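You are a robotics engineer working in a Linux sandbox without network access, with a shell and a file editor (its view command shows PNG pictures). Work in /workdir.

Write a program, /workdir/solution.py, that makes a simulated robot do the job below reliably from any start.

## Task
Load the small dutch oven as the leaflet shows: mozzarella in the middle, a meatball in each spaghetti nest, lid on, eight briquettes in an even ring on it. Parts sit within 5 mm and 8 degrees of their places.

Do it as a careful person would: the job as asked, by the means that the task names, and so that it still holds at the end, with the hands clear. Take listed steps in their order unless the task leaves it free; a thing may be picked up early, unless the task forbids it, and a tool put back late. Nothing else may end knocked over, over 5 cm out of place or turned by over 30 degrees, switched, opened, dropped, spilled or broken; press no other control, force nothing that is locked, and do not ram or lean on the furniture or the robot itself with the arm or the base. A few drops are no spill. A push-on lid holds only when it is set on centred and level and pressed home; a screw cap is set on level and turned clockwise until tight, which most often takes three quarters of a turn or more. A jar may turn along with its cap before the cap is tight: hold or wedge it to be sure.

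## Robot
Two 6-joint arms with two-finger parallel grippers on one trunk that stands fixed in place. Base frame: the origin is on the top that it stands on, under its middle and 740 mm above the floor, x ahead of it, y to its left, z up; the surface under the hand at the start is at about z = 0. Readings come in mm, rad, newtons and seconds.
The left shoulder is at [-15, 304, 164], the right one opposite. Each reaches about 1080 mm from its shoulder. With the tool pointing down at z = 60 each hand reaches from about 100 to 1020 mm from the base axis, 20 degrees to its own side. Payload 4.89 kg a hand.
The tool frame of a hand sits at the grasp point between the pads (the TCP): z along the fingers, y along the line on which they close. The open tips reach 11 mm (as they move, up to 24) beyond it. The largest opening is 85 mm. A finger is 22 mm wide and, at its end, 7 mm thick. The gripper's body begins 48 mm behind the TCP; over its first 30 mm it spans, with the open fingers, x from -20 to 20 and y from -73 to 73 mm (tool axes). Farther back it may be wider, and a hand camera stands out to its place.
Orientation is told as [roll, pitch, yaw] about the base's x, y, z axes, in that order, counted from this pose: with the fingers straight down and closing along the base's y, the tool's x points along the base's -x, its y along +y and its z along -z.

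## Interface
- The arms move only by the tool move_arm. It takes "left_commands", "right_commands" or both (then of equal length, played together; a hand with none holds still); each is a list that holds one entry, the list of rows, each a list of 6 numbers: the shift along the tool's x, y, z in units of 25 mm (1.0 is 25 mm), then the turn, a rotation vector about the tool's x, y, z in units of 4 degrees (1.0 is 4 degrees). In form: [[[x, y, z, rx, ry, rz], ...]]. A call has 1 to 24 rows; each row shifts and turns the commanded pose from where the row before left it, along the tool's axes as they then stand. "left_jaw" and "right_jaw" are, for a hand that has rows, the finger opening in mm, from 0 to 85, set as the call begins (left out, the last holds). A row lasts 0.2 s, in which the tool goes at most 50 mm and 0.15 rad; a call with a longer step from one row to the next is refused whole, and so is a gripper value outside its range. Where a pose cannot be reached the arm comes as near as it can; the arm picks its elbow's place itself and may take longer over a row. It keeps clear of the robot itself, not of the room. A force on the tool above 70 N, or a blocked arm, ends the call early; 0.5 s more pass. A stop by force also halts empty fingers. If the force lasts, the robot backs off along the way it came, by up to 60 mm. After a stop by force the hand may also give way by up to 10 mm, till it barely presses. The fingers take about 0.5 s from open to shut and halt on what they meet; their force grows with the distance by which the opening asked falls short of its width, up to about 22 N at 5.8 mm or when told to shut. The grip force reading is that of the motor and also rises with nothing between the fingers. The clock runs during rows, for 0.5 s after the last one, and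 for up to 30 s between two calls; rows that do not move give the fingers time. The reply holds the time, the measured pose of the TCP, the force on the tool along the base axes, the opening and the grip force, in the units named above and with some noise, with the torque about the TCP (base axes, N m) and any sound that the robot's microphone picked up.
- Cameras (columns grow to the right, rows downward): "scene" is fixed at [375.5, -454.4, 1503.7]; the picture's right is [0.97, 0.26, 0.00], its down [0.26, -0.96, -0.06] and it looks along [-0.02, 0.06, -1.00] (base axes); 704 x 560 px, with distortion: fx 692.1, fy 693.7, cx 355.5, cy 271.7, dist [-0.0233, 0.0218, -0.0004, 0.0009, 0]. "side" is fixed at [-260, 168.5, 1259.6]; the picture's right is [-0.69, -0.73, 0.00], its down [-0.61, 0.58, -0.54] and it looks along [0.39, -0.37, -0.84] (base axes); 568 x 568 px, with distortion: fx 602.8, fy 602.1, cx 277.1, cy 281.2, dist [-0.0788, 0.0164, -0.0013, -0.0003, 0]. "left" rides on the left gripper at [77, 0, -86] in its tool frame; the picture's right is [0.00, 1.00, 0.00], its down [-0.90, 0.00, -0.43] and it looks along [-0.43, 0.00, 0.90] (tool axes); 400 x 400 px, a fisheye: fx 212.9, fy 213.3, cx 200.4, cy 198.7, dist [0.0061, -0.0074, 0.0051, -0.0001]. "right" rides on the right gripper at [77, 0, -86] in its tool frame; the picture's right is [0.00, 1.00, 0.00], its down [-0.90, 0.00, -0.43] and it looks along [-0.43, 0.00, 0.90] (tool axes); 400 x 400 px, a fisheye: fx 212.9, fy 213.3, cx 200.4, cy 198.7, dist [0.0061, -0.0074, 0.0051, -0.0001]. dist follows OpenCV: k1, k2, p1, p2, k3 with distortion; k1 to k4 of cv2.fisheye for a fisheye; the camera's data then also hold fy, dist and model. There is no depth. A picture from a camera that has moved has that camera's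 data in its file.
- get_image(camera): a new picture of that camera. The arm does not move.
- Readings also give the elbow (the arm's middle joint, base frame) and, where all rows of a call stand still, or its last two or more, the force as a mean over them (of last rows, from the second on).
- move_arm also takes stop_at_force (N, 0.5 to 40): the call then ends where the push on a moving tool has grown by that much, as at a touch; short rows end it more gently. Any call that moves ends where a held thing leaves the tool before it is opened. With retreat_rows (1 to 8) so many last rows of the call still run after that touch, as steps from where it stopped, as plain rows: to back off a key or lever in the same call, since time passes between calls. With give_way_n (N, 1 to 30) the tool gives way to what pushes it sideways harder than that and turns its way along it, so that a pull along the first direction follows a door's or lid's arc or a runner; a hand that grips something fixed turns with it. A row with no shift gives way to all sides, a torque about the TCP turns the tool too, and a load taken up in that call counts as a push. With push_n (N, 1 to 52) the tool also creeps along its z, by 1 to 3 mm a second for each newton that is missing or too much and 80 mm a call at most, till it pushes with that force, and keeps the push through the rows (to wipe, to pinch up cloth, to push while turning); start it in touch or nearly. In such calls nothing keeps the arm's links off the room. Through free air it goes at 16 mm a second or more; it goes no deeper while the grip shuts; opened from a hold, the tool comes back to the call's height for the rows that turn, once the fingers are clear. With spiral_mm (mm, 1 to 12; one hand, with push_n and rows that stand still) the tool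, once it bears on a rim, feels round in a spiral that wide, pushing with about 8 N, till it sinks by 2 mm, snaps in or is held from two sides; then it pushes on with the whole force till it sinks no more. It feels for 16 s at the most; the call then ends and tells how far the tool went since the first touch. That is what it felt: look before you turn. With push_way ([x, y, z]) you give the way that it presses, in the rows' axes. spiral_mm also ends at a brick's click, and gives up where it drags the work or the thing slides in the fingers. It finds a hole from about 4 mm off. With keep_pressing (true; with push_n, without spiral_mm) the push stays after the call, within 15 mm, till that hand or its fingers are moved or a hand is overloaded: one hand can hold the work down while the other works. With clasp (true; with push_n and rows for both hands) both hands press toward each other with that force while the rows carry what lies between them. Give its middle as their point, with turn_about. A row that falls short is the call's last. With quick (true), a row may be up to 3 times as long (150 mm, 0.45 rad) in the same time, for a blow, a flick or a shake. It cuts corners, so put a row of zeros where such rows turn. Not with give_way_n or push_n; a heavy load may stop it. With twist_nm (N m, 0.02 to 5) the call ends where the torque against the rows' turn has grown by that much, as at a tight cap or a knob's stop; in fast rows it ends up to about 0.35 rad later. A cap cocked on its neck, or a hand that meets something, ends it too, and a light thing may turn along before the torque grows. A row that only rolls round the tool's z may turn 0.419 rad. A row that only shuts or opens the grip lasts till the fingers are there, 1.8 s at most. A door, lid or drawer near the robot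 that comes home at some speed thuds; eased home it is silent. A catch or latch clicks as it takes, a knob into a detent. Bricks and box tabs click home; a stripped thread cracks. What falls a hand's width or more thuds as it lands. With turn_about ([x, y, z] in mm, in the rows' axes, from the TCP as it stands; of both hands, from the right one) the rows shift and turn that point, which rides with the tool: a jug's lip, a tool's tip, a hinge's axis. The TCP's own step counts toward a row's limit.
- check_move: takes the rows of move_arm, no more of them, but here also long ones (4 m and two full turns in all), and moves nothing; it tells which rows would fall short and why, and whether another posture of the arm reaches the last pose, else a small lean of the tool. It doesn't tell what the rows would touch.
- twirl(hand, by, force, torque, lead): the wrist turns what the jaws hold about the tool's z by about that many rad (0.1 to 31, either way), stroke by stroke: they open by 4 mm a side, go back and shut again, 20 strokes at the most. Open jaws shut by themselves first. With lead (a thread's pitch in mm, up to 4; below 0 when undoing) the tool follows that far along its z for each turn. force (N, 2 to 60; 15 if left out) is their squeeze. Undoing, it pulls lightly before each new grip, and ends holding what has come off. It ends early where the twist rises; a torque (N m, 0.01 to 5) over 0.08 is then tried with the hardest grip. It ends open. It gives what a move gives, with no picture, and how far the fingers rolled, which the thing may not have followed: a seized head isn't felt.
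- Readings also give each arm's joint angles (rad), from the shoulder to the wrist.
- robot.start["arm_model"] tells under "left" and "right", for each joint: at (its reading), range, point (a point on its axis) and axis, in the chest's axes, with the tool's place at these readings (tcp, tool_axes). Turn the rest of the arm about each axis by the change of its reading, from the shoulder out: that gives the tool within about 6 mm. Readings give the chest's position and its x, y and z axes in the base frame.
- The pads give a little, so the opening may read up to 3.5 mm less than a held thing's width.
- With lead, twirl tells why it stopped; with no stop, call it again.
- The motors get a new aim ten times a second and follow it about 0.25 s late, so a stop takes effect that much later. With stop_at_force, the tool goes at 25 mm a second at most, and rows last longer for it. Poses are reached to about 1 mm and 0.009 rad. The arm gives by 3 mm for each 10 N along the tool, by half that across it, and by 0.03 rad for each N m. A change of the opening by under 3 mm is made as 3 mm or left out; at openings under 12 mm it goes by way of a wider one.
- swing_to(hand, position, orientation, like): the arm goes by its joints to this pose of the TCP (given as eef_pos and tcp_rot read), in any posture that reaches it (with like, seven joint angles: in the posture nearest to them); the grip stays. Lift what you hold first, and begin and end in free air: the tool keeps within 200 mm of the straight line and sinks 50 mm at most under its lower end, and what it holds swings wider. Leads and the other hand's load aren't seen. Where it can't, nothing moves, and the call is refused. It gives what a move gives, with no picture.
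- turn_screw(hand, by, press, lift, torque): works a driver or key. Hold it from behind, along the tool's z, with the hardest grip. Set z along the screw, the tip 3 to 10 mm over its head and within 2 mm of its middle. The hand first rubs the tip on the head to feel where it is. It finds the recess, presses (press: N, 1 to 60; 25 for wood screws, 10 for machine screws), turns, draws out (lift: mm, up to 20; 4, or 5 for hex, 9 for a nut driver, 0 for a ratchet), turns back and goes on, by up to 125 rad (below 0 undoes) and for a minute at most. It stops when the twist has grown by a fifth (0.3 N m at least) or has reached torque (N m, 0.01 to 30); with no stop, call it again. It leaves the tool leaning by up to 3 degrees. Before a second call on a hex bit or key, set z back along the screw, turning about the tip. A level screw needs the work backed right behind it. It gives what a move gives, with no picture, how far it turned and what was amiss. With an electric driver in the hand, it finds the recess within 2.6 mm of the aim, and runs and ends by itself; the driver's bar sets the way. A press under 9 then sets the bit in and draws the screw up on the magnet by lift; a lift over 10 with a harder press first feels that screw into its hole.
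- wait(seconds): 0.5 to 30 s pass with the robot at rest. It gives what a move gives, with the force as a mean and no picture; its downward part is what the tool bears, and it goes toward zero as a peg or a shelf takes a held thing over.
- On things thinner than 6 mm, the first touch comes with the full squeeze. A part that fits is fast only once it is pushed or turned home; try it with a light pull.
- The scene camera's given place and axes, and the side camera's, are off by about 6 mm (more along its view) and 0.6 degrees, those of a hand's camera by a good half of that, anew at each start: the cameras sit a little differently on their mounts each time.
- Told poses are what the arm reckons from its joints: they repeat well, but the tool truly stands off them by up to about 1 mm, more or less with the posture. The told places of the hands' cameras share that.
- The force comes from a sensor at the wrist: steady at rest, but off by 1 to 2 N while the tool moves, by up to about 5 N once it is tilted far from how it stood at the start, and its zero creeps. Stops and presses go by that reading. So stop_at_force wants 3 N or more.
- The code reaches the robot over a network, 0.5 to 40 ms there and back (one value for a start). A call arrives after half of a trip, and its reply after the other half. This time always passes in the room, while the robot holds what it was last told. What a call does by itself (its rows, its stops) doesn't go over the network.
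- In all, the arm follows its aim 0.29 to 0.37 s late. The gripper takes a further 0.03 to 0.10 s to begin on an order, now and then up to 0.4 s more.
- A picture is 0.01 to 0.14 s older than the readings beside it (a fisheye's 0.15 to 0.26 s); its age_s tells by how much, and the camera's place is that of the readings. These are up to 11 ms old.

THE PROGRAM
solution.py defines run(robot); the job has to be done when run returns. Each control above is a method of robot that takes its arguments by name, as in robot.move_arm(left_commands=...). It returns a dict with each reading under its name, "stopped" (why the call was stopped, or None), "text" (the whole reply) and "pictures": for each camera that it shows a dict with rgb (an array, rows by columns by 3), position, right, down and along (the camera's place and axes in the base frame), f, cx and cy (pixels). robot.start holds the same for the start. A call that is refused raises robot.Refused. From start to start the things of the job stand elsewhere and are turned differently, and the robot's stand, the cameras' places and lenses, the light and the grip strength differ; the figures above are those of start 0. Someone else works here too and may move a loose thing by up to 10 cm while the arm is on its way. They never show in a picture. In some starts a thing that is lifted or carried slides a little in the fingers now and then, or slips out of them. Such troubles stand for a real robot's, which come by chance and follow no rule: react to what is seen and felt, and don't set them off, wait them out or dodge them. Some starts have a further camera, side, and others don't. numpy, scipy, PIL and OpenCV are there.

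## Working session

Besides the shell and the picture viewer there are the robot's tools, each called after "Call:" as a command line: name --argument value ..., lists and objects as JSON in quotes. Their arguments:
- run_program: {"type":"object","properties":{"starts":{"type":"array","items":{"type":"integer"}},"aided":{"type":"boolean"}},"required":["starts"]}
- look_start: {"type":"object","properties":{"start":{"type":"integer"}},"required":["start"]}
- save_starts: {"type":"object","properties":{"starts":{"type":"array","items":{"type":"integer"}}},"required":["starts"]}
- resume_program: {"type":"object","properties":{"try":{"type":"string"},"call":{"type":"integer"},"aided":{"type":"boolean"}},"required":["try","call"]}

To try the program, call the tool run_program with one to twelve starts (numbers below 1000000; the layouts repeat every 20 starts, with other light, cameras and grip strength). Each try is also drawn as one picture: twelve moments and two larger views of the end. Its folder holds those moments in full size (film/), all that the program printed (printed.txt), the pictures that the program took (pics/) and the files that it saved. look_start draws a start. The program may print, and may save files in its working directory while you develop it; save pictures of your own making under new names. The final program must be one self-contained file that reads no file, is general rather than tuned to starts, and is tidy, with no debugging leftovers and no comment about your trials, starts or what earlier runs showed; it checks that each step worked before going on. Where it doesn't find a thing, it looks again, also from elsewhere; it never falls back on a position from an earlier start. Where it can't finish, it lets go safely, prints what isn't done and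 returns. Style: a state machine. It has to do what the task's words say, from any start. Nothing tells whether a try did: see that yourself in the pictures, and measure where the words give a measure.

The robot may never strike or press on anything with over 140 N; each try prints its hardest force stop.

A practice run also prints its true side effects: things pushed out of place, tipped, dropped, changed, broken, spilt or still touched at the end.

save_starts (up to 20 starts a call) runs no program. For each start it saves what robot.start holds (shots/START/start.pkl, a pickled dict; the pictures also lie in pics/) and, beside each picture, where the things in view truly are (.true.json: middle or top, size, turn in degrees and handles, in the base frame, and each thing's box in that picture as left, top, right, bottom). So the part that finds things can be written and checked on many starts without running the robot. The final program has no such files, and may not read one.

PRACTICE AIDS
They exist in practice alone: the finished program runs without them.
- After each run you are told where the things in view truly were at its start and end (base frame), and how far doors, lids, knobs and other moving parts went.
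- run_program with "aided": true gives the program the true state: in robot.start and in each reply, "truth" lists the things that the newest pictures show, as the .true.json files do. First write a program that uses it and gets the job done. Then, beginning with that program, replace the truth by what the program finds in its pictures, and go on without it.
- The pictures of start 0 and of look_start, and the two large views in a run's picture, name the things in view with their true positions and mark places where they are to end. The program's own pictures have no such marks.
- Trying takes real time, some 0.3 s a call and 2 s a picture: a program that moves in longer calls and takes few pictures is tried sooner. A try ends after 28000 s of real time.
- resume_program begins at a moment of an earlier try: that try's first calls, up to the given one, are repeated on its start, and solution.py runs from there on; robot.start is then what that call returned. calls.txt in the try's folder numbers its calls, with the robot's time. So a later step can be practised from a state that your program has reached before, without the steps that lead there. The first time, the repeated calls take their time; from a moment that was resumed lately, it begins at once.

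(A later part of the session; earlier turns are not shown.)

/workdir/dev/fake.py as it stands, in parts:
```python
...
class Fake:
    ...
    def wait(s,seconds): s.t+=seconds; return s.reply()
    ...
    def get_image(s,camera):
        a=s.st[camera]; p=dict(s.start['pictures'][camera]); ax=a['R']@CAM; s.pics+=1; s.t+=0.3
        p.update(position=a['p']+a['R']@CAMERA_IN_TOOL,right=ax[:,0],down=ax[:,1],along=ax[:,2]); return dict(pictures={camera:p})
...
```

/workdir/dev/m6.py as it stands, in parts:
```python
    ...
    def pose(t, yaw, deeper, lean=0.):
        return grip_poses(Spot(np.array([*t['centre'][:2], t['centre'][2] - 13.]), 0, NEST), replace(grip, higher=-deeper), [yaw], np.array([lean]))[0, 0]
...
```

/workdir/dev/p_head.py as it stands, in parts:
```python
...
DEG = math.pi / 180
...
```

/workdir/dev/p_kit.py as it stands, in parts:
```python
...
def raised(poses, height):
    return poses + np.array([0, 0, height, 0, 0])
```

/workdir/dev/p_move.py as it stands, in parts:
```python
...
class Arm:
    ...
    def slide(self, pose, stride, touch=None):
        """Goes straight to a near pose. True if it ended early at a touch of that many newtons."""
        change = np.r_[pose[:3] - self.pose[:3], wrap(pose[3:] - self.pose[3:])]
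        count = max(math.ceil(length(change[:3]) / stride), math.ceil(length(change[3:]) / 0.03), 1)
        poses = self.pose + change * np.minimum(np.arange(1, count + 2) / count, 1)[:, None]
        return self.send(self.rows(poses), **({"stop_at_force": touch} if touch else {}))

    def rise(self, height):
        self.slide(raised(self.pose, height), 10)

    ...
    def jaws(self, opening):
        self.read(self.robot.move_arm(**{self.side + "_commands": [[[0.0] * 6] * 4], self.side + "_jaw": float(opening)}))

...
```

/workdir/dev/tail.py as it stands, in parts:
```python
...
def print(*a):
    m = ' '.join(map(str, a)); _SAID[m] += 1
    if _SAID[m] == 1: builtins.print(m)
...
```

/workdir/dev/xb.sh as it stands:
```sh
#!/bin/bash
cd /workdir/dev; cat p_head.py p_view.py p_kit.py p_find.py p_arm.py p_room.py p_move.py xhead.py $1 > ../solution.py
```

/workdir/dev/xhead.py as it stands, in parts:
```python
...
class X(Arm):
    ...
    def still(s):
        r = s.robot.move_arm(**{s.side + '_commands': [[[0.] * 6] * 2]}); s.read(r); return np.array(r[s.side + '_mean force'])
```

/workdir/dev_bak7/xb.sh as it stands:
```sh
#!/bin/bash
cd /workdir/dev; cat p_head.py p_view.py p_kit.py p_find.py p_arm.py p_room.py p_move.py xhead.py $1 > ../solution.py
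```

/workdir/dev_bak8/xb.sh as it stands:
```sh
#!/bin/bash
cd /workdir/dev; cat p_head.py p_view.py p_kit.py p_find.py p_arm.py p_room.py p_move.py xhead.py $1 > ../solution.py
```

```bash
cd /workdir; cat runs/039_start104/printed.txt; cat runs/038_start104/printed.txt; cat dev/xhead.py; cat dev/m5.py
```

```text
lean 0 rel  107 deeper -0.7 ask 50.4 f 1.3 up 1.3 end 1.2  tilt 0
lean 0 rel  107 deeper 1.8 ask 50.8 f 1.3 up 0.9 end 1.1  tilt 0
lean 0 rel  113 deeper -0.7 ask 49.0 f 1.4 up 1.3 end 1.5  tilt 0
lean 0 rel  113 deeper 1.8 ask 50.6 f 1.8 up 0.1 end 0.1  tilt 0
lean 0 rel  119 deeper -0.7 ask 50.3 f 1.3 up 1.5 end 1.2  tilt 0
lean 0 rel  119 deeper 1.8 ask 51.8 f 1.2 up 1.1 end 1.0  tilt 0
lean 0 rel  158 deeper -0.7 ask 49.0 f 1.4 up 0.1 end 0.1  tilt 0
lean 0 rel  158 deeper 1.8 ask 50.7 f 1.7 up 1.4 end 1.3  tilt 0
lean 14 rel  107 deeper -0.7 ask 49.4 f 1.3 up 1.2 end 1.6  tilt 2
lean 14 rel  107 deeper 1.8 ask 49.9 f 1.4 up 1.2 end 1.2  tilt 2
lean 14 rel  113 deeper -0.7 ask 48.3 f 1.2 up 1.3 end 1.2  tilt 2
lean 14 rel  113 deeper 1.8 ask 50.2 f 1.1 up 1.0 end 0.9  tilt 2
lean 14 rel  119 deeper -0.7 ask 49.7 f 1.3 up 1.1 end 1.2  tilt 2
lean 14 rel  119 deeper 1.8 ask 49.8 f 1.5 up 1.0 end 1.0  tilt 2
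lean 14 rel  158 deeper -0.7 ask 47.0 f 1.6 up 1.5 end 1.3  tilt 2
lean 14 rel  158 deeper 1.8 ask 48.8 f 1.3 up 1.3 end 1.4  tilt 2
lean 21 rel  107 deeper -0.7 ask 48.8 f 1.2 up 0.0 end 0.1  tilt 2
lean 21 rel  107 deeper 1.8 ask 49.9 f 1.3 up 0.8 end 0.8  tilt 2
lean 21 rel  113 deeper -0.7 ask 48.6 f 1.2 up 0.1 end 0.1  tilt 2
lean 21 rel  113 deeper 1.8 ask 50.2 f 1.3 up 1.2 end 1.5  tilt 2
lean 21 rel  119 deeper -0.7 ask 49.7 f 1.1 up 1.2 end 1.2  tilt 2
lean 21 rel  119 deeper 1.8 ask 49.5 f 1.7 up 1.3 end 1.5  tilt 2
lean 21 rel  158 deeper -0.7 ask 47.2 f 1.6 up 1.3 end 1.6  tilt 2
lean 21 rel  158 deeper 1.8 ask 49.1 f 1.2 up 1.1 end 1.1  tilt 2
lean -14 rel  107 deeper -0.7 ask 50.0 f 1.3 up 1.2 end 0.9  tilt 2
lean -14 rel  107 deeper 1.8 ask 49.9 f 1.5 up 1.4 end 1.1  tilt 2
lean -14 rel  113 deeper -0.7 ask 48.1 f 1.6 up 1.5 end 1.3  tilt 2
lean -14 rel  113 deeper 1.8 ask 50.2 f 1.4 up 1.0 end 1.2  tilt 2
lean -14 rel  119 deeper -0.7 ask 49.4 f 1.3 up 0.0 end 0.1  tilt 2
lean -14 rel  119 deeper 1.8 ask 49.4 f 1.8 up 1.3 end 1.3  tilt 2
lean -14 rel  158 deeper -0.7 ask 47.3 f 1.2 up 1.4 end 1.0  tilt 2
lean -14 rel  158 deeper 1.8 ask 49.1 f 1.5 up 1.3 end 1.2  tilt 2
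rel   41 deeper 0 ask 52.9 f 0.9 up 1.0 end 1.1  tilt 0
rel   41 deeper 3 ask 52.6 f 1.8 up 1.5 end 1.5  tilt 0
rel   41 deeper 6 ask 52.9 f 1.2 up 0.9 end 1.0  tilt 0
rel   56 deeper 0 ask 52.0 f 1.4 up 1.4 end 1.1  tilt 0
rel   56 deeper 3 ask 52.0 f 1.4 up 1.2 end 0.6  tilt 0
rel   57 deeper 6 ask 51.4 f 1.3 up 1.2 end 1.0  tilt 0
rel   72 deeper 0 ask 50.7 f 1.2 up 1.8 end 1.6  tilt 0
rel   72 deeper 3 ask 50.7 f 1.4 up 1.1 end 1.3  tilt 0
rel   72 deeper 6 ask 50.7 f 1.1 up 1.3 end 1.2  tilt 0
rel   87 deeper 0 ask 52.9 f 1.4 up 1.0 end 1.4  tilt 0
rel   87 deeper 3 ask 52.7 f 1.8 up 1.5 end 1.6  tilt 0
rel   86 deeper 6 ask 52.9 f 1.2 up 1.2 end 1.0  tilt 0
rel  100 deeper 0 ask 52.0 f 1.2 up 1.1 end 0.9  tilt 0
rel  101 deeper 3 ask 51.4 f 1.4 up 1.7 end 1.8  tilt 0
rel  102 deeper 6 ask 52.0 f 1.1 up 1.0 end 0.9  tilt 0
rel  117 deeper 0 ask 50.2 f 1.7 up 1.8 end 1.6  tilt 0
rel  116 deeper 3 ask 51.0 f 1.0 up 0.7 end 1.4  tilt 0
rel  116 deeper 6 ask 50.7 f 1.3 up 1.1 end 1.0  tilt 0
rel  131 deeper 0 ask 53.4 f 1.6 up 1.2 end 0.9  tilt 0
rel  131 deeper 3 ask 52.6 f 1.2 up 1.2 end 0.8  tilt 0
rel  131 deeper 6 ask 52.6 f 1.7 up 1.1 end 1.4  tilt 0
rel  146 deeper 0 ask 52.0 f 1.3 up 1.0 end 1.5  tilt 0
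rel  147 deeper 3 ask 52.0 f 1.0 up 0.6 end 0.6  tilt 0
rel  147 deeper 6 ask 51.6 f 1.2 up 1.4 end 0.9  tilt 0
rel  162 deeper 0 ask 50.1 f 1.7 up 1.6 end 1.6  tilt 0
rel  161 deeper 3 ask 50.7 f 1.0 up 1.2 end 1.1  tilt 0
rel  162 deeper 6 ask 51.1 f 1.1 up 0.7 end 0.5  tilt 0
rel  177 deeper 0 ask 52.8 f 1.3 up 1.2 end 1.2  tilt 0
rel  176 deeper 3 ask 52.8 f 1.0 up 1.1 end 1.3  tilt 0
rel  176 deeper 6 ask 52.6 f 1.1 up 1.1 end 1.0  tilt 0
rel   11 deeper 0 ask 52.0 f 1.1 up 1.0 end 0.5  tilt 0
rel   11 deeper 3 ask 52.0 f 1.3 up 0.9 end 1.0  tilt 0
rel   11 deeper 6 ask 51.7 f 1.5 up 1.4 end 1.3  tilt 0
rel   27 deeper 0 ask 49.8 f 1.9 up 1.8 end 1.6  tilt 0
rel   26 deeper 3 ask 51.0 f 1.3 up 1.1 end 1.0  tilt 0
rel   26 deeper 6 ask 50.8 f 1.4 up 1.4 end 1.6  tilt 0

np.set_printoptions(precision=1, suppress=True, linewidth=200)
class X(Arm):
    def __init__(s, robot, side):
        s.robot, s.side, s.load, s.shift = robot, side, None, np.zeros(3)
        s.read(robot.wait(seconds=0.5))
    def truth(s, name):
        return [t for t in s.robot.get_image(camera=s.side)['truth'] if name in t['name']]
    def still(s):
        r = s.robot.move_arm(**{s.side + '_commands': [[[0.] * 6] * 2]}); s.read(r); return np.array(r[s.side + '_mean force'])
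def run(robot):
    a = X(robot, 'left'); grip = NEST.grips[0]
    def where():
        t = min(a.truth('nest'), key=lambda t: apart(np.array(t['centre']), a.pose)); return t
    def pose(t, yaw, deeper, lean=0.):
        return grip_poses(Spot(np.array([*t['centre'][:2], t['centre'][2] - 13.]), 0, NEST), replace(grip, higher=-deeper), [yaw], np.array([lean]))[0, 0]
    for yaw in (-60, -75, -45, -90):
        t = where(); p = pose(t, yaw * DEG, 0); a.slide(raised(p, 35), 5); a.slide(p, 2.5); a.shut_on(grip); a.rise(35)
        if a.holds(grip): break
        a.jaws(63)
    p = pose(dict(centre=[340, 235, 13]), -60 * DEG, 0); a.slide(raised(p, 39), 8); a.slide(p, 2.5); a.jaws(63); a.rise(35)
    for yaw in range(-135, 31, 15):
        for deeper in (0, 3, 6):
            t = where(); p = pose(t, yaw * DEG, deeper); a.slide(raised(p, 35), 8); a.slide(p, 5)
            seq = []; asked = 53.4
            while asked > 47:
                a.jaws(asked + STROKE); a.jaws(asked); f = a.mean_squeeze(); seq.append(f)
                if f > 0.9: break
                asked -= 0.15 if f > 0.25 else 0.45
            note = ''
            try:
                a.rise(30); up = a.mean_squeeze()
                for way in (1, -2, 1): a.slide(a.pose + [0, 20 * way, 0, 0, 0], 20)
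            except Snag as e: note = 'LEFT'; up = -1
            print('rel %4.0f deeper %d ask %.1f f %.1f up %.1f end %.1f %s tilt %d' % ((yaw - t['yaw']) % 180, deeper, asked, f, up, a.mean_squeeze(), note, t['tilt']))
            if a.mean_squeeze() > 0.25: a.slide(p, 5)
            a.jaws(63); a.slide(raised(p, 35), 8)
```

```bash
cd /workdir; sed -n '556,680p' runs/039_start104/calls.txt | cut -c1-200 | head -140; ls runs/039_start104
```

```text
556 752.8 s move_arm
557 753.9 s move_arm
558 753.9 s get_image
559 755.0 s move_arm
560 757.3 s move_arm
561 759.0 s move_arm
562 760.6 s move_arm
563 761.6 s wait
564 762.6 s wait
565 763.6 s wait
566 765.3 s move_arm
567 767.0 s move_arm
568 768.0 s wait
569 769.0 s wait
570 770.0 s wait
571 771.5 s move_arm
572 773.2 s move_arm
573 774.2 s wait
574 775.2 s wait
575 776.2 s wait
576 777.9 s move_arm
577 779.6 s move_arm
578 780.6 s wait
579 781.6 s wait
580 782.6 s wait
581 784.3 s move_arm
582 786.0 s move_arm
583 787.0 s wait
584 788.0 s wait
585 789.0 s wait
586 790.5 s move_arm
587 792.2 s move_arm
588 793.2 s wait
589 794.2 s wait
590 795.2 s wait
591 796.7 s move_arm
592 797.7 s wait
593 798.7 s wait
594 799.7 s wait
595 800.8 s move_arm
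596 802.1 s move_arm
597 803.2 s move_arm
598 804.2 s wait
599 805.2 s wait
600 806.2 s wait
601 807.2 s wait
602 808.2 s wait
603 809.2 s wait
604 812.2 s move_arm
605 814.9 s move_arm
606 816.6 s move_arm
607 816.6 s get_image
608 822.1 s move_arm
609 824.4 s move_arm
610 826.9 s move_arm
611 828.5 s move_arm
612 830.2 s move_arm
613 831.2 s wait
614 832.2 s wait
615 833.2 s wait
616 834.7 s move_arm
617 836.4 s move_arm
618 837.4 s wait
619 838.4 s wait
620 839.4 s wait
621 841.1 s move_arm
622 842.8 s move_arm
623 843.8 s wait
624 844.8 s wait
625 845.8 s wait
626 847.3 s move_arm
627 849.0 s move_arm
628 850.0 s wait
629 851.0 s wait
630 852.0 s wait
631 853.7 s move_arm
632 855.4 s move_arm
633 856.4 s wait
634 857.4 s wait
635 858.4 s wait
636 860.1 s move_arm
637 861.6 s move_arm
638 862.6 s wait
639 863.6 s wait
640 864.6 s wait
641 866.1 s move_arm
642 867.8 s move_arm
643 868.8 s wait
644 869.8 s wait
645 870.8 s wait
646 872.3 s move_arm
647 874.0 s move_arm
648 875.0 s wait
649 876.0 s wait
650 877.0 s wait
651 878.9 s move_arm
652 880.5 s move_arm
653 881.5 s wait
654 882.6 s wait
655 883.6 s wait
656 885.0 s move_arm
657 886.7 s move_arm
658 887.7 s wait
659 888.8 s wait
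660 889.8 s wait
661 891.2 s move_arm
662 892.2 s wait
663 893.2 s wait
664 894.2 s wait
665 895.3 s move_arm
666 896.6 s move_arm
667 897.7 s move_arm
668 898.7 s wait
669 899.7 s wait
670 900.7 s wait
671 901.7 s wait
672 902.7 s wait
673 903.7 s wait
674 905.8 s move_arm
675 907.5 s move_arm
676 909.4 s move_arm
677 909.4 s get_image
678 910.7 s move_arm
679 913.2 s move_arm
680 914.9 s move_arm
calls.txt
film
film.png
pics
printed.txt
solution.py
```

```bash
cd /workdir; cat > solution.py <<'E'
def run(robot):
    robot.wait(seconds=0.5)
E
```

```text
(no output)
```

Call:
resume_program --try "039_start104" --call 677

```text
start 104: the program ran to its end; ended at 910 s after 1 calls; force stops 0; side effects: pasta nest broken; picture: runs/040_start104/film.png
truly, at the start (base frame, mm): small oven lid middle [316.0, -404.0, 26.0], turned -39.0 degrees; mozzarella piece middle [138.0, 273.0, 15.0], turned 114.0 degrees; spaghetti nest middle [205.0, 294.0, 17.0], turned -66.0 degrees; frozen meatball middle [162.0, 218.0, 18.0], turned -66.0 degrees; spaghetti nest middle [238.0, 219.0, 17.0], turned 4.0 degrees; frozen meatball middle [187.0, 163.0, 18.0], turned 34.0 degrees; spaghetti nest middle [272.0, 144.0, 17.0], turned 74.0 degrees; frozen meatball middle [211.0, 108.0, 18.0], turned 134.0 degrees; quick-light briquette middle [438.0, 321.0, 17.0], turned -91.0 degrees; quick-light briquette middle [436.0, 253.0, 17.0], turned -87.0 degrees; quick-light briquette middle [434.0, 185.0, 17.0], turned -94.0 degrees; quick-light briquette middle [431.0, 117.0, 17.0], turned -97.0 degrees; quick-light briquette middle [506.0, 318.0, 17.0], turned -99.0 degrees; quick-light briquette middle [504.0, 250.0, 17.0], turned -98.0 degrees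; quick-light briquette middle [502.0, 182.0, 17.0], turned -93.0 degrees; quick-light briquette middle [499.0, 114.0, 17.0], turned -99.0 degrees
truly, at the end (base frame, mm): small oven lid middle [316.0, -404.0, 26.0], turned -39.0 degrees; mozzarella piece middle [325.0, -100.0, 44.0], turned 114.0 degrees; spaghetti nest middle [205.0, 294.0, 17.0], turned -66.0 degrees; frozen meatball middle [162.0, 218.0, 18.0], turned -66.0 degrees; spaghetti nest middle [347.0, 232.0, 12.0], turned 8.0 degrees; frozen meatball middle [187.0, 163.0, 18.0], turned 34.0 degrees; spaghetti nest middle [379.0, -100.0, 46.0], turned 163.0 degrees; frozen meatball middle [211.0, 108.0, 18.0], turned 134.0 degrees; quick-light briquette middle [438.0, 321.0, 17.0], turned -91.0 degrees; quick-light briquette middle [436.0, 253.0, 17.0], turned -87.0 degrees; quick-light briquette middle [434.0, 185.0, 17.0], turned -94.0 degrees; quick-light briquette middle [431.0, 117.0, 17.0], turned -97.0 degrees; quick-light briquette middle [506.0, 318.0, 17.0], turned -99.0 degrees; quick-light briquette middle [504.0, 250.0, 17.0], turned -98.0 degrees; quick-light briquette middle [502.0, 182.0, 17.0], turned -93.0 degrees; quick-light briquette middle [499.0, 114.0, 17.0], turned -99.0 degrees
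```

Call:
resume_program --try "039_start104" --call 607

```text
start 104: the program ran to its end; ended at 818 s after 1 calls; force stops 0; side effects: pasta nest broken; picture: runs/041_start104/film.png
truly, at the start (base frame, mm): small oven lid middle [316.0, -404.0, 26.0], turned -39.0 degrees; mozzarella piece middle [138.0, 273.0, 15.0], turned 114.0 degrees; spaghetti nest middle [205.0, 294.0, 17.0], turned -66.0 degrees; frozen meatball middle [162.0, 218.0, 18.0], turned -66.0 degrees; spaghetti nest middle [238.0, 219.0, 17.0], turned 4.0 degrees; frozen meatball middle [187.0, 163.0, 18.0], turned 34.0 degrees; spaghetti nest middle [272.0, 144.0, 17.0], turned 74.0 degrees; frozen meatball middle [211.0, 108.0, 18.0], turned 134.0 degrees; quick-light briquette middle [438.0, 321.0, 17.0], turned -91.0 degrees; quick-light briquette middle [436.0, 253.0, 17.0], turned -87.0 degrees; quick-light briquette middle [434.0, 185.0, 17.0], turned -94.0 degrees; quick-light briquette middle [431.0, 117.0, 17.0], turned -97.0 degrees; quick-light briquette middle [506.0, 318.0, 17.0], turned -99.0 degrees; quick-light briquette middle [504.0, 250.0, 17.0], turned -98.0 degrees; quick-light briquette middle [502.0, 182.0, 17.0], turned -93.0 degrees; quick-light briquette middle [499.0, 114.0, 17.0], turned -99.0 degrees
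truly, at the end (base frame, mm): small oven lid middle [316.0, -404.0, 26.0], turned -39.0 degrees; mozzarella piece middle [325.0, -100.0, 44.0], turned 114.0 degrees; spaghetti nest middle [205.0, 294.0, 17.0], turned -66.0 degrees; frozen meatball middle [162.0, 218.0, 18.0], turned -66.0 degrees; spaghetti nest middle [347.0, 231.0, 12.0], turned 10.0 degrees; frozen meatball middle [187.0, 163.0, 18.0], turned 34.0 degrees; spaghetti nest middle [379.0, -100.0, 46.0], turned 163.0 degrees; frozen meatball middle [211.0, 108.0, 18.0], turned 134.0 degrees; quick-light briquette middle [438.0, 321.0, 17.0], turned -91.0 degrees; quick-light briquette middle [436.0, 253.0, 17.0], turned -87.0 degrees; quick-light briquette middle [434.0, 185.0, 17.0], turned -94.0 degrees; quick-light briquette middle [431.0, 117.0, 17.0], turned -97.0 degrees; quick-light briquette middle [506.0, 318.0, 17.0], turned -99.0 degrees; quick-light briquette middle [504.0, 250.0, 17.0], turned -98.0 degrees; quick-light briquette middle [502.0, 182.0, 17.0], turned -93.0 degrees; quick-light briquette middle [499.0, 114.0, 17.0], turned -99.0 degrees
```

Call:
resume_program --try "039_start104" --call 558

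```text
start 104: the program ran to its end; ended at 755 s after 1 calls; force stops 0; side effects: none; picture: runs/042_start104/film.png
truly, at the start (base frame, mm): small oven lid middle [316.0, -404.0, 26.0], turned -39.0 degrees; mozzarella piece middle [138.0, 273.0, 15.0], turned 114.0 degrees; spaghetti nest middle [205.0, 294.0, 17.0], turned -66.0 degrees; frozen meatball middle [162.0, 218.0, 18.0], turned -66.0 degrees; spaghetti nest middle [238.0, 219.0, 17.0], turned 4.0 degrees; frozen meatball middle [187.0, 163.0, 18.0], turned 34.0 degrees; spaghetti nest middle [272.0, 144.0, 17.0], turned 74.0 degrees; frozen meatball middle [211.0, 108.0, 18.0], turned 134.0 degrees; quick-light briquette middle [438.0, 321.0, 17.0], turned -91.0 degrees; quick-light briquette middle [436.0, 253.0, 17.0], turned -87.0 degrees; quick-light briquette middle [434.0, 185.0, 17.0], turned -94.0 degrees; quick-light briquette middle [431.0, 117.0, 17.0], turned -97.0 degrees; quick-light briquette middle [506.0, 318.0, 17.0], turned -99.0 degrees; quick-light briquette middle [504.0, 250.0, 17.0], turned -98.0 degrees; quick-light briquette middle [502.0, 182.0, 17.0], turned -93.0 degrees; quick-light briquette middle [499.0, 114.0, 17.0], turned -99.0 degrees
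truly, at the end (base frame, mm): small oven lid middle [316.0, -404.0, 26.0], turned -39.0 degrees; mozzarella piece middle [325.0, -100.0, 44.0], turned 114.0 degrees; spaghetti nest middle [205.0, 294.0, 17.0], turned -66.0 degrees; frozen meatball middle [162.0, 218.0, 18.0], turned -66.0 degrees; spaghetti nest middle [344.0, 231.0, 13.0], turned 9.0 degrees; frozen meatball middle [187.0, 163.0, 18.0], turned 34.0 degrees; spaghetti nest middle [379.0, -100.0, 46.0], turned 163.0 degrees; frozen meatball middle [211.0, 108.0, 18.0], turned 134.0 degrees; quick-light briquette middle [438.0, 321.0, 17.0], turned -91.0 degrees; quick-light briquette middle [436.0, 253.0, 17.0], turned -87.0 degrees; quick-light briquette middle [434.0, 185.0, 17.0], turned -94.0 degrees; quick-light briquette middle [431.0, 117.0, 17.0], turned -97.0 degrees; quick-light briquette middle [506.0, 318.0, 17.0], turned -99.0 degrees; quick-light briquette middle [504.0, 250.0, 17.0], turned -98.0 degrees; quick-light briquette middle [502.0, 182.0, 17.0], turned -93.0 degrees; quick-light briquette middle [499.0, 114.0, 17.0], turned -99.0 degrees
```

Call:
resume_program --try "039_start104" --call 590

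```text
start 104: the program ran to its end; ended at 796 s after 1 calls; force stops 0; side effects: pasta nest is still touched; picture: runs/043_start104/film.png
truly, at the start (base frame, mm): small oven lid middle [316.0, -404.0, 26.0], turned -39.0 degrees; mozzarella piece middle [138.0, 273.0, 15.0], turned 114.0 degrees; spaghetti nest middle [205.0, 294.0, 17.0], turned -66.0 degrees; frozen meatball middle [162.0, 218.0, 18.0], turned -66.0 degrees; spaghetti nest middle [238.0, 219.0, 17.0], turned 4.0 degrees; frozen meatball middle [187.0, 163.0, 18.0], turned 34.0 degrees; spaghetti nest middle [272.0, 144.0, 17.0], turned 74.0 degrees; frozen meatball middle [211.0, 108.0, 18.0], turned 134.0 degrees; quick-light briquette middle [438.0, 321.0, 17.0], turned -91.0 degrees; quick-light briquette middle [436.0, 253.0, 17.0], turned -87.0 degrees; quick-light briquette middle [434.0, 185.0, 17.0], turned -94.0 degrees; quick-light briquette middle [431.0, 117.0, 17.0], turned -97.0 degrees; quick-light briquette middle [506.0, 318.0, 17.0], turned -99.0 degrees; quick-light briquette middle [504.0, 250.0, 17.0], turned -98.0 degrees; quick-light briquette middle [502.0, 182.0, 17.0], turned -93.0 degrees; quick-light briquette middle [499.0, 114.0, 17.0], turned -99.0 degrees
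truly, at the end (base frame, mm): small oven lid middle [316.0, -404.0, 26.0], turned -39.0 degrees; mozzarella piece middle [325.0, -100.0, 44.0], turned 114.0 degrees; spaghetti nest middle [205.0, 294.0, 17.0], turned -66.0 degrees; frozen meatball middle [162.0, 218.0, 18.0], turned -66.0 degrees; spaghetti nest middle [344.0, 231.0, 13.0], turned 9.0 degrees; frozen meatball middle [187.0, 163.0, 18.0], turned 34.0 degrees; spaghetti nest middle [379.0, -100.0, 46.0], turned 163.0 degrees; frozen meatball middle [211.0, 108.0, 18.0], turned 134.0 degrees; quick-light briquette middle [438.0, 321.0, 17.0], turned -91.0 degrees; quick-light briquette middle [436.0, 253.0, 17.0], turned -87.0 degrees; quick-light briquette middle [434.0, 185.0, 17.0], turned -94.0 degrees; quick-light briquette middle [431.0, 117.0, 17.0], turned -97.0 degrees; quick-light briquette middle [506.0, 318.0, 17.0], turned -99.0 degrees; quick-light briquette middle [504.0, 250.0, 17.0], turned -98.0 degrees; quick-light briquette middle [502.0, 182.0, 17.0], turned -93.0 degrees; quick-light briquette middle [499.0, 114.0, 17.0], turned -99.0 degrees
```

Call:
resume_program --try "039_start104" --call 603

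```text
start 104: the program ran to its end; ended at 810 s after 1 calls; force stops 0; side effects: none; picture: runs/044_start104/film.png
truly, at the start (base frame, mm): small oven lid middle [316.0, -404.0, 26.0], turned -39.0 degrees; mozzarella piece middle [138.0, 273.0, 15.0], turned 114.0 degrees; spaghetti nest middle [205.0, 294.0, 17.0], turned -66.0 degrees; frozen meatball middle [162.0, 218.0, 18.0], turned -66.0 degrees; spaghetti nest middle [238.0, 219.0, 17.0], turned 4.0 degrees; frozen meatball middle [187.0, 163.0, 18.0], turned 34.0 degrees; spaghetti nest middle [272.0, 144.0, 17.0], turned 74.0 degrees; frozen meatball middle [211.0, 108.0, 18.0], turned 134.0 degrees; quick-light briquette middle [438.0, 321.0, 17.0], turned -91.0 degrees; quick-light briquette middle [436.0, 253.0, 17.0], turned -87.0 degrees; quick-light briquette middle [434.0, 185.0, 17.0], turned -94.0 degrees; quick-light briquette middle [431.0, 117.0, 17.0], turned -97.0 degrees; quick-light briquette middle [506.0, 318.0, 17.0], turned -99.0 degrees; quick-light briquette middle [504.0, 250.0, 17.0], turned -98.0 degrees; quick-light briquette middle [502.0, 182.0, 17.0], turned -93.0 degrees; quick-light briquette middle [499.0, 114.0, 17.0], turned -99.0 degrees
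truly, at the end (base frame, mm): small oven lid middle [316.0, -404.0, 26.0], turned -39.0 degrees; mozzarella piece middle [325.0, -100.0, 44.0], turned 114.0 degrees; spaghetti nest middle [205.0, 294.0, 17.0], turned -66.0 degrees; frozen meatball middle [162.0, 218.0, 18.0], turned -66.0 degrees; spaghetti nest middle [340.0, 217.0, 13.0], turned 9.0 degrees; frozen meatball middle [187.0, 163.0, 18.0], turned 34.0 degrees; spaghetti nest middle [379.0, -100.0, 46.0], turned 163.0 degrees; frozen meatball middle [211.0, 108.0, 18.0], turned 134.0 degrees; quick-light briquette middle [438.0, 321.0, 17.0], turned -91.0 degrees; quick-light briquette middle [436.0, 253.0, 17.0], turned -87.0 degrees; quick-light briquette middle [434.0, 185.0, 17.0], turned -94.0 degrees; quick-light briquette middle [431.0, 117.0, 17.0], turned -97.0 degrees; quick-light briquette middle [506.0, 318.0, 17.0], turned -99.0 degrees; quick-light briquette middle [504.0, 250.0, 17.0], turned -98.0 degrees; quick-light briquette middle [502.0, 182.0, 17.0], turned -93.0 degrees; quick-light briquette middle [499.0, 114.0, 17.0], turned -99.0 degrees
```

```bash
cd /workdir/dev
cat > m7.py <<'E'
def run(robot):
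    a = X(robot, 'left')
    for opening in (50.5, 35):
        a.jaws(opening)
        f = [robot.wait(seconds=0.5)['left_grasp_force'] for _ in range(60)]
        print(opening, np.mean(f), np.std(f), sorted(f)[::4], max(f))
    a.jaws(0)
    for xy in ((330, 290), (256, 271), (253, 270), (261, 273), (221, 256)):
        p = np.array([*xy, 24.3, 24 * DEG - math.pi / 2, 0])
        a.slide(raised(p, 45), 8); a.slide(raised(p, 18), 4)
        t = a.slide(raised(p, -3), 0.4, touch=3)
        f = a.still()
        print(xy, t, 'tip z', a.pose[2] - 24.3, 'force', f)
        a.slide(raised(p, 45), 8)
    a.jaws(85); a.rise(100); robot.get_image(camera='left')
E
./xb.sh m7.py
```

```text
(no output)
```

Call:
resume_program --try "036_start104" --call 149 --aided true

```text
start 104: the program crashed; ended at 433 s after 150 calls; force stops 0; side effects: none; picture: runs/045_start104/film.png
truly, at the start (base frame, mm): small oven lid middle [316.0, -404.0, 26.0], turned -39.0 degrees; mozzarella piece middle [138.0, 273.0, 15.0], turned 114.0 degrees; spaghetti nest middle [205.0, 294.0, 17.0], turned -66.0 degrees; frozen meatball middle [162.0, 218.0, 18.0], turned -66.0 degrees; spaghetti nest middle [238.0, 219.0, 17.0], turned 4.0 degrees; frozen meatball middle [187.0, 163.0, 18.0], turned 34.0 degrees; spaghetti nest middle [272.0, 144.0, 17.0], turned 74.0 degrees; frozen meatball middle [211.0, 108.0, 18.0], turned 134.0 degrees; quick-light briquette middle [438.0, 321.0, 17.0], turned -91.0 degrees; quick-light briquette middle [436.0, 253.0, 17.0], turned -87.0 degrees; quick-light briquette middle [434.0, 185.0, 17.0], turned -94.0 degrees; quick-light briquette middle [431.0, 117.0, 17.0], turned -97.0 degrees; quick-light briquette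 middle [506.0, 318.0, 17.0], turned -99.0 degrees; quick-light briquette middle [504.0, 250.0, 17.0], turned -98.0 degrees; quick-light briquette middle [502.0, 182.0, 17.0], turned -93.0 degrees; quick-light briquette middle [499.0, 114.0, 17.0], turned -99.0 degrees
truly, at the end (base frame, mm): small oven lid middle [316.0, -404.0, 26.0], turned -39.0 degrees; mozzarella piece middle [325.0, -100.0, 44.0], turned 114.0 degrees; spaghetti nest middle [206.0, 294.0, 17.0], turned -66.0 degrees; frozen meatball middle [162.0, 218.0, 18.0], turned -66.0 degrees; spaghetti nest middle [239.0, 219.0, 17.0], turned 4.0 degrees; frozen meatball middle [187.0, 163.0, 18.0], turned 34.0 degrees; spaghetti nest middle [379.0, -100.0, 46.0], turned 163.0 degrees; frozen meatball middle [211.0, 108.0, 18.0], turned 134.0 degrees; quick-light briquette middle [438.0, 321.0, 17.0], turned -91.0 degrees; quick-light briquette middle [436.0, 253.0, 17.0], turned -87.0 degrees; quick-light briquette middle [434.0, 185.0, 17.0], turned -94.0 degrees; quick-light briquette middle [431.0, 117.0, 17.0], turned -97.0 degrees; quick-light briquette middle [506.0, 318.0, 17.0], turned -99.0 degrees; quick-light briquette middle [504.0, 250.0, 17.0], turned -98.0 degrees; quick-light briquette middle [502.0, 182.0, 17.0], turned -93.0 degrees; quick-light briquette middle [499.0, 114.0, 17.0], turned -99.0 degrees
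50.5 0.05333333333333334 0.06446359868604573 [0.0, 0.0, 0.0, 0.0, 0.0, 0.0, 0.0, 0.0, 0.0, 0.1, 0.1, 0.1, 0.1, 0.1, 0.2] 0.2
35 0.05 0.06454972243679029 [0.0, 0.0, 0.0, 0.0, 0.0, 0.0, 0.0, 0.0, 0.0, 0.1, 0.1, 0.1, 0.1, 0.1, 0.2] 0.2
(330, 290) True tip z -0.3000000000000007 force [0.3 0.8 1.2]
(256, 271) True tip z 10.499999999999996 force [0.3 0.7 1.1]
(253, 270) False tip z 9.8 force [-0.2  0.7  2.9]
(261, 273) True tip z 10.400000000000002 force [-0.2  1.1  0.4]
Traceback (most recent call last):
  File "solution.py", line 1154, in run
    a.slide(raised(p, 45), 8); a.slide(raised(p, 18), 4)
                               ~~~~~~~^^^^^^^^^^^^^^^^^^
  File "solution.py", line 1000, in slide
    return self.send(self.rows(poses), **({"stop_at_force": touch} if touch else {}))
           ~~~~~~~~~^^^^^^^^^^^^^^^^^^^^^^^^^^^^^^^^^^^^^^^^^^^^^^^^^^^^^^^^^^^^^^^^^
  File "solution.py", line 974, in send
    raise Snag(stopped or "the arm fell short of a pose")
<run_path>.Snag: the arm fell short of a pose
```

```bash
cd /workdir/dev
cat p_find.py
```

```text
# ---------------------------------------------------------------- finding the large things

TABLE_MIDDLE, TABLE_HALF = np.array([350.0, 0.0, 0.0]), (450, 1000)


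def find_oven(views):
    """Rough place of the oven, from the red disc of its sauce; None if it doesn't show."""
    step = 5.0
    grid = level_grid(at_height(TABLE_MIDDLE, SAUCE_Z), *TABLE_HALF, step)
    score = np.zeros(grid.shape[:2])
    for view in views:
        tint, seen = view.sample(cv2.GaussianBlur(view.red, (0, 0), 1), grid)
        red = tint > 0.085
        inside, share = disc_mean(red, seen, 0, SAUCE_RADIUS - 6, step)
        outside, _ = disc_mean(red, seen, SAUCE_RADIUS + 12, SAUCE_RADIUS + 40, step)
        score += np.maximum(inside * share - outside, 0) ** 2
    score = ndimage.gaussian_filter(score, 2)
    best = np.unravel_index(score.argmax(), score.shape)
    return at_height(grid[best], 0) if score[best] > 0.4 ** 2 else None


def page_axes(yaw):
    """The leaflet's directions: to its reader's left, up the page and out of its face."""
    ahead = heading(yaw)
    return (heading(yaw + math.pi / 2), ahead * math.sin(PAGE_LEAN) + UP * math.cos(PAGE_LEAN),
            UP * math.sin(PAGE_LEAN) - ahead * math.cos(PAGE_LEAN))


def find_leaflet(view, oven):
    """The leaflet behind the oven, from the blank margin of its page; None if it doesn't show."""
    along = np.linspace(-0.48, 0.48, 30) * PAGE_WIDTH
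    upward = np.linspace(0.03, 0.7, 15) * PAGE_HEIGHT
    border = np.array([(u, 0, 0, 1) for u in along]
                      + [(way * PAGE_WIDTH / 2, v, -way, 0) for v in upward for way in (-1, 1)])
    yellow = cv2.GaussianBlur(view.tint(0.5, 0.5, -1), (0, 0), 0.7)

    def best(middle, half, step, yaws):
        places = level_grid(middle, *half, step).reshape(-1, 1, 3)
        found = []
        for yaw in yaws:
            axes = np.array(page_axes(yaw)[:2])
            (inner, seen), (outer, also) = (
                view.sample(yellow, places + (border[:, :2] + way * step * border[:, 2:]) @ axes) for way in (1, -1))
            score = (np.tanh((inner - outer) / 0.02) * (seen & also)).sum(1) / ((seen & also).sum(1) + 30)
            found.append((score.max(), yaw, places[score.argmax(), 0]))
        return max(found, key=lambda entry: entry[0])

    _, yaw, place = best(oven + [180, 0, 0], (110, 350), 10, np.arange(-16, 17, 4) * DEG)
    score, yaw, place = best(place, (12, 20), 4, yaw + np.arange(-3, 4) * DEG)
    return Spot(place, yaw) if score > 0.25 else None


@dataclass(frozen=True)
class Ring:
    """A circular edge, across which the feature rises outwards by at least `slope` a mm."""
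    radius: float
    z: float
    feature: callable
    slope: float
    hidden_from: float  # a camera this far out on a side doesn't see the edge there


AROUND = heading(np.arange(0, 360, 3) * DEG)
OVEN_RINGS = (Ring(SAUCE_RADIUS, SAUCE_Z, lambda view: view.rgb[..., 1] - view.rgb[..., 0], 0.8, 100),
              Ring(RIM_RADIUS, RIM_Z, lambda view: view.grey, 1.5, 90))
LID_RINGS = (Ring(99.2, LID_FACE, lambda view: -view.grey, 1.0, 70),
             Ring(104.6, LID_EDGE, lambda view: view.grey, 1.5, 70))
MOUNT_LEEWAY = np.array([3, 3, 3, 0.4 * DEG, 0.4 * DEG, 0.4 * DEG])


def soften(misses):
    """Takes the weight off large misses."""
    return misses / np.sqrt((np.hypot(1, misses / 0.4) + 1) / 2)


def fit_rings(views, rings, rough, free=(1, 1, 0, 0, 0), calibrate=False):
    """Fits a round thing to its edges; None if they aren't there.

    Gives its place, its axis and the cameras' mount. `free` tells which of x, y, z and the
    two tilts may change.
    """
    leeway = np.r_[np.multiply(free, [40, 40, 15, 0.15, 0.15]), MOUNT_LEEWAY * calibrate]
    images = [[ring.feature(view) for ring in rings] for view in views]

    def unpack(trial):
        values = np.zeros(11)
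        values[leeway > 0] = trial * leeway[leeway > 0]
        return rough + values[:3], Rotation.from_rotvec([*values[3:5], 0]).as_matrix(), values[5:]

    def misses(trial):
        place, axes, mount = unpack(trial)
        found = []
        for view, ring, pixels in edges:
            if calibrate:
                view.remount(mount)
            centre, rays = place + ring.z * axes[:, 2], view.rays(pixels)
            hits = view.place + rays * ((centre - view.place) @ axes[:, 2] / (rays @ axes[:, 2]))[:, None]
            found.append(length(hits - centre) - ring.radius)
        return found

    fit = np.zeros(np.count_nonzero(leeway))
    for reach in (16, 6, 3):
        place, axes, _ = unpack(fit)
        outward, edges, in_sight = AROUND @ axes.T, [], []
        for view, features in zip(views, images):
            for ring, image in zip(rings, features):
                circle = place + ring.z * axes[:, 2] + ring.radius * outward
                offset, slope, seen = trace(view, image, circle, outward, reach)
                seen &= outward @ (view.place - place) < ring.hidden_from
                in_sight.append(seen.sum())
                edges.append((view, ring, view.project(circle + offset[:, None] * outward)[seen & (slope > ring.slope)]))
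        fit = least_squares(lambda trial: np.r_[soften(np.concatenate(misses(trial))), trial], fit).x
    hits, in_sight = np.reshape([[np.sum(abs(miss) < 1) for miss in misses(fit)], in_sight], (2, len(views), -1))
    shown = np.all(hits.sum(1) > np.maximum(0.32 * in_sight.sum(1), 16)) and np.all(hits >= 0.12 * in_sight)
    return unpack(fit) if shown else None


def find_ears(views, centre):
    """The oven's turn: the direction, away from the robot, that is square to its ears."""
    angles = np.arange(0, 360, 0.5) * DEG
    points = at_height(centre, EAR_Z) + heading(angles) * np.linspace(EAR_REACH - 14, EAR_REACH - 7, 5)[:, None, None]
    outside = at_height(centre, EAR_Z) + heading(angles) * np.linspace(EAR_REACH + 4, EAR_REACH + 9, 3)[:, None, None]
    flank, tip, half_width = 0, 0, 24
    for view in views:
        (ear, seen), (beyond, also) = view.sample(view.shade, points), view.sample(view.shade, outside)
        ear, seen = ear.mean(0), seen.all(0)
        rise = np.tanh(ndimage.gaussian_filter1d(ear, 1.5, order=1, mode="wrap") / 0.1) * ndimage.minimum_filter1d(seen, 7)
        flank = flank + ndimage.gaussian_filter1d(np.roll(rise, -half_width) - np.roll(rise, half_width), 2, mode="wrap")
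        tip = tip + ndimage.uniform_filter1d(np.tanh((beyond.mean(0) - ear) / 0.3) * seen * also.all(0), 30, mode="wrap")
    score = (flank + tip).reshape(2, -1).sum(0)
    near = score.argmax() + np.arange(-10, 11)
    weights = np.maximum(flank.reshape(2, -1).sum(0).take(near, mode="wrap"), 0) ** 2 + 1e-9
    return wrap(np.average(near, weights=weights) * 0.5 * DEG - math.pi / 2, math.pi)


def outline_match(view, image, grid, step, points, normals, noise):
    """For each cell of a level grid, how well the image's slopes point out of an outline round it."""
    values, seen = view.sample(image, grid)
    seen = ndimage.binary_erosion(seen, iterations=2).astype(np.float32)
    slopes = np.array([ndimage.gaussian_filter(values, 1.2, order=order) / step for order in ((1, 0), (0, 1))])
    slopes *= seen / np.sqrt(np.sum(slopes ** 2, 0) + noise ** 2)
    cells = np.round(points[:, :2] / step).astype(int)
    half, sums = abs(cells).max(), []
    for layer, weights in ((slopes[0], normals[:, 0]), (slopes[1], normals[:, 1]), (seen, 1.0)):
        kernel = np.zeros((2 * half + 1,) * 2, np.float32)
        np.add.at(kernel, tuple(cells.T + half), weights / len(cells))
        sums.append(cv2.filter2D(layer, -1, kernel, borderType=cv2.BORDER_CONSTANT))
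    return (sums[0] + sums[1]) / np.maximum(sums[2], 0.7)


def peaks(score, grid, step, spacing, least):
    """The cells that are best within a spacing, best first."""
    top = (score == ndimage.maximum_filter(score, 2 * round(spacing / step) + 1)) & (score > least)
    return grid[top][np.argsort(-score[top])]


def spot_lids(view, centre, reach):
    """Rough places, best first, of what may be the lid on the level of a centre."""
    step = 3.0
    grid = level_grid(centre + UP * LID_EDGE, reach + LID_RADIUS, reach + LID_RADIUS, step)
    score = outline_match(view, view.shade, grid, step, AROUND * LID_RINGS[1].radius, AROUND, 0.03)
    return [place - UP * LID_EDGE for place in peaks(score, grid, step, 60, 0.4) if apart(place, centre) < reach]


def find_bar(views, place, axes):
    """The direction of the lid's handle, from the long edges of its bar and from its posts."""
    angles = np.arange(0, 180, 0.5) * DEG
    along, across = heading(angles)[:, None] @ axes.T, heading(angles + math.pi / 2)[:, None] @ axes.T
    middle = place + axes[:, 2] * (LID_TOP - 1.5) + along * np.linspace(-20, 20, 15)[:, None]
    score = 0
    for view in views:
        bands, seen = zip(*(view.sample(view.shade, middle + across * shift) for shift in np.arange(-12, 12.1, 0.5)))
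        seen = np.array(seen[1:]) & np.array(seen[:-1])
        score = score + np.sum(((np.diff(bands, axis=0) * seen).sum(2) / (seen.sum(2) + 3)) ** 2, 0)
    score = ndimage.gaussian_filter1d(score, 2, mode="wrap")
    return angles[score.argmax()]


def fit_lid(views, rough):
    """The lid near a rough place, or None. It counts as level unless it fits only with a tilt;
    then it is given the place under its handle."""
    fit = fit_rings(views, LID_RINGS, rough, (1, 1, 1, 0, 0)) or fit_rings(views, LID_RINGS, rough, (1, 1, 1, 1, 1))
    if fit is None:
        return None
    place, axes, _ = fit
    place[2] = next((level for level in (0, LID_SEAT) if abs(place[2] - level) < 2), place[2])
    lid = Spot(place + (axes[:, 2] - UP) * LID.grip_z, find_bar(views, place, axes), LID, axis=axes[:, 2])
    return None if top_colour(views[0], lid, 0.3, 0.6)[0] > 0.05 else lid


# ---------------------------------------------------------------- finding the small parts

def unlike(view, kind):
    """An image that is low on a kind of part and rises at its outline."""
    if kind.colour:
        return np.hypot(view.red - kind.colour[0], view.green - kind.colour[1]) * 5
    return -15 * view.green - 0.7 * view.shade if kind is MOZZARELLA else view.shade


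def plan_outline(kind, yaw):
    """A part's outline of radius 1, seen from above, and its outward normals."""
    power, way = 3.0 if kind.period else 2.0, AROUND[::2]
    points = way / np.sum(abs(way) ** power, 1, keepdims=True) ** (1 / power)
    normals = np.sign(points) * abs(points) ** (power - 1)
    turn = Rotation.from_rotvec(UP * yaw)
    return turn.apply(points), turn.apply(normals / length(normals)[:, None])


def silhouette(view, spot):
    """The points of a part that make its outline in a view, and their outward normals."""
    outline, normals = plan_outline(spot.kind, spot.yaw)
    radii, heights = np.array(spot.kind.profile).T
    points = spot.place + outline[:, None] * radii[:, None] + UP * heights[:, None]
    spread = np.sum((points - view.place) * normals[:, None], -1) / (view.place[2] - points[..., 2])
    return points[np.arange(len(points)), spread.argmax(1)], normals


def spot_parts(view, kind, centre, reach):
    """Rough spots, best first, of what may be parts of a kind on the level of a centre."""
    radius, z = max(kind.profile)
    step, image = 1.5, unlike(view, kind)
    grid = level_grid(centre + UP * z, reach + radius, reach + radius, step)
    yaws = np.arange(0, kind.period or 1e-3, 15 * DEG)
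    scores = np.array([outline_match(view, image, grid, step, points * radius, normals, 0.012)
                       for points, normals in (plan_outline(kind, yaw) for yaw in yaws)])
    cells = peaks(scores.max(0), np.moveaxis(np.indices(grid.shape[:2]), 0, -1), step, radius * 0.8, 0.42)
    return [Spot(grid[row, column] - UP * z, yaws[scores[:, row, column].argmax()], kind)
            for row, column in cells[:30] if apart(grid[row, column], centre) < reach]


def fit_part(views, rough):
    """Fits a part to its outline, and with two views its height as well; None if it isn't one."""
    kind, spot = rough.kind, replace(rough)
    sink, least = (3, 0.5) if len(views) > 1 else (0.01, 0.62 if kind.colour else 0.76)
    images = [unlike(view, kind) for view in views]
    for reach in (6, 4, 2.5, 2.5):
        terms, offsets, trust = [], [], []
        for view, image in zip(views, images):
            points, normals = silhouette(view, spot)
            offset, slope, seen = trace(view, image, points, normals, reach)
            rise = np.sum((points - view.place) * normals, 1) / (view.place[2] - points[:, 2])
            turn = np.cross(points - spot.place, normals)[:, 2]
            terms.append(np.c_[normals[:, :2], rise, turn, np.ones(len(rise))][seen])
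            offsets.append(offset[seen])
            trust.append(np.clip(slope[seen] / 0.03 - 0.2, 0, 1))
        counts = [len(offset) for offset in offsets]
        if min(counts) < 8 or counts[0] < 22:
            return None
        terms, offsets, trust = np.concatenate(terms), np.concatenate(offsets), np.concatenate(trust)
        prior = np.diag((2 / np.array([30, 30, sink, 1, 0.6])) ** 2)
        pull = prior @ [0, 0, rough.place[2] - spot.place[2], 0, 0]
        change = np.zeros(5)
        for softness in (reach, 2, 1, 0.7, 0.7):
            weights = trust / (1 + ((offsets - terms @ change) / softness) ** 2)
            change = np.linalg.solve(terms.T * weights @ terms + prior, terms.T * weights @ offsets + pull)
        spot.place, spot.yaw = spot.place + change[:3], spot.yaw + change[3]
    hits = trust * (abs(offsets - terms @ change) < 1.0)
    spot.match = min(share.mean() for share in np.split(hits, np.cumsum(counts)[:-1]))
    if spot.match < least or not looks_like(views[0], spot):
        return None
    spot.axis = -UP if kind is NEST and shows_underside(views[0], spot) else UP
    return spot


def top_colour(view, spot, inner, outer):
    """Median red, green and grey in a ring on a part's top, between shares of its radius."""
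    top = spot.place + UP * spot.kind.height * 0.9 + AROUND * spot.kind.radius * np.linspace(inner, outer, 3)[:, None, None]
    values, seen = zip(*(view.sample(image, top) for image in (view.red, view.green, view.grey)))
    return [np.median(value[seen[0]]) if seen[0].mean() > 0.3 else math.nan for value in values]


def shows_underside(view, nest):
    """Whether a nest is bright in its middle, where it has a dark hollow if it stands upright."""
    (_, green, middle), (_, _, wall) = top_colour(view, nest, 0.1, 0.45), top_colour(view, nest, 0.75, 0.85)
    return middle > 0.8 * wall and green > 0.11


def looks_like(view, spot):
    """Whether a spot has the looks of its kind."""
    kind = spot.kind
    red, green, grey = top_colour(view, spot, *((0.75, 0.85) if kind is NEST else (0.25, 0.55)))
    if kind.colour:
        return math.hypot(red - kind.colour[0], green - kind.colour[1]) < (0.06 if kind is NEST else 0.04)
    light = grey / view.white
    return abs(red) < 0.03 and abs(green - 0.005) < 0.035 and (light > 0.85 if kind is MOZZARELLA else light < 0.8)


class Mottling:
    """The pattern on the briquettes' faces. It is learnt from those on the tray, and finds them
    on the lid, against which their outlines hardly show."""
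    RADIUS = 15
    DISC = length(level_grid(np.zeros(3), RADIUS, RADIUS, 1)) <= RADIUS
    YAWS = np.arange(0, 360, 3) * DEG

    def __init__(self):
        self.faces = []  # for each face that was seen, the patches that show it

    @staticmethod
    def speckles(view, centre, half, yaw=0.0):
        """The fine detail on the tops of briquettes round a place, in cells of a mm, and the cells' places."""
        grid = centre + level_grid(np.zeros(3), half + 6, half + 6, 1) @ Rotation.from_rotvec(-UP * yaw).as_matrix()
        shade, seen = view.sample(view.shade, grid + UP * (BRIQUETTE.height - 3))
        detail = ndimage.gaussian_filter(shade, 0.6) - ndimage.gaussian_filter(shade, 2)
        return (np.tanh(detail / 0.04) * seen)[6:-6, 6:-6], grid[6:-6, 6:-6]

    def learn(self, view, spot):
        patch = self.speckles(view, spot.place, self.RADIUS, spot.yaw)[0]
        pairs = [(face, np.rot90(patch, turn)) for face in self.faces for turn in range(4)]
        likeness = [np.corrcoef(np.mean(face, 0)[self.DISC], turned[self.DISC])[0, 1] for face, turned in pairs]
        if max(likeness, default=0) > 0.25:
            face, turned = pairs[np.argmax(likeness)]
            face.append(turned)
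        else:
            self.faces.append([patch])

    def scores(self, image, face):
        """For each yaw and cell, how well a face fits the image there."""
        pattern = np.mean(face, 0)
        pattern = pattern - pattern[self.DISC].mean()
        own = np.sum(pattern[self.DISC] ** 2)
        energy = cv2.filter2D(image ** 2, -1, self.DISC.astype(np.float32))
        return np.array([cv2.filter2D(image, -1, ndimage.rotate(pattern, yaw / DEG, reshape=False) * self.DISC)
                         for yaw in self.YAWS]) / np.sqrt(own * (energy + own))

    def find(self, view, centre, reach):
        """The briquettes on the level of a centre."""
        image, grid = self.speckles(view, centre, reach + self.RADIUS)
        found = []
        for face in sorted(self.faces, key=len, reverse=True):
            scores = self.scores(image, face)
            for place in peaks(scores.max(0), grid, 1, 20, 0.44):
                near = apart(grid, place) < 3
                weights = np.maximum(scores[:, near] - scores[:, near].max() + 0.05, 0)
                if apart(place, centre) < reach and all(apart(place, spot.place) > 30 for spot in found):
                    found.append(Spot(np.average(grid[near], 0, weights.sum(0)),
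                                      np.angle(weights.sum(1) @ np.exp(1j * self.YAWS)), match=scores[:, near].max()))
        return found
```

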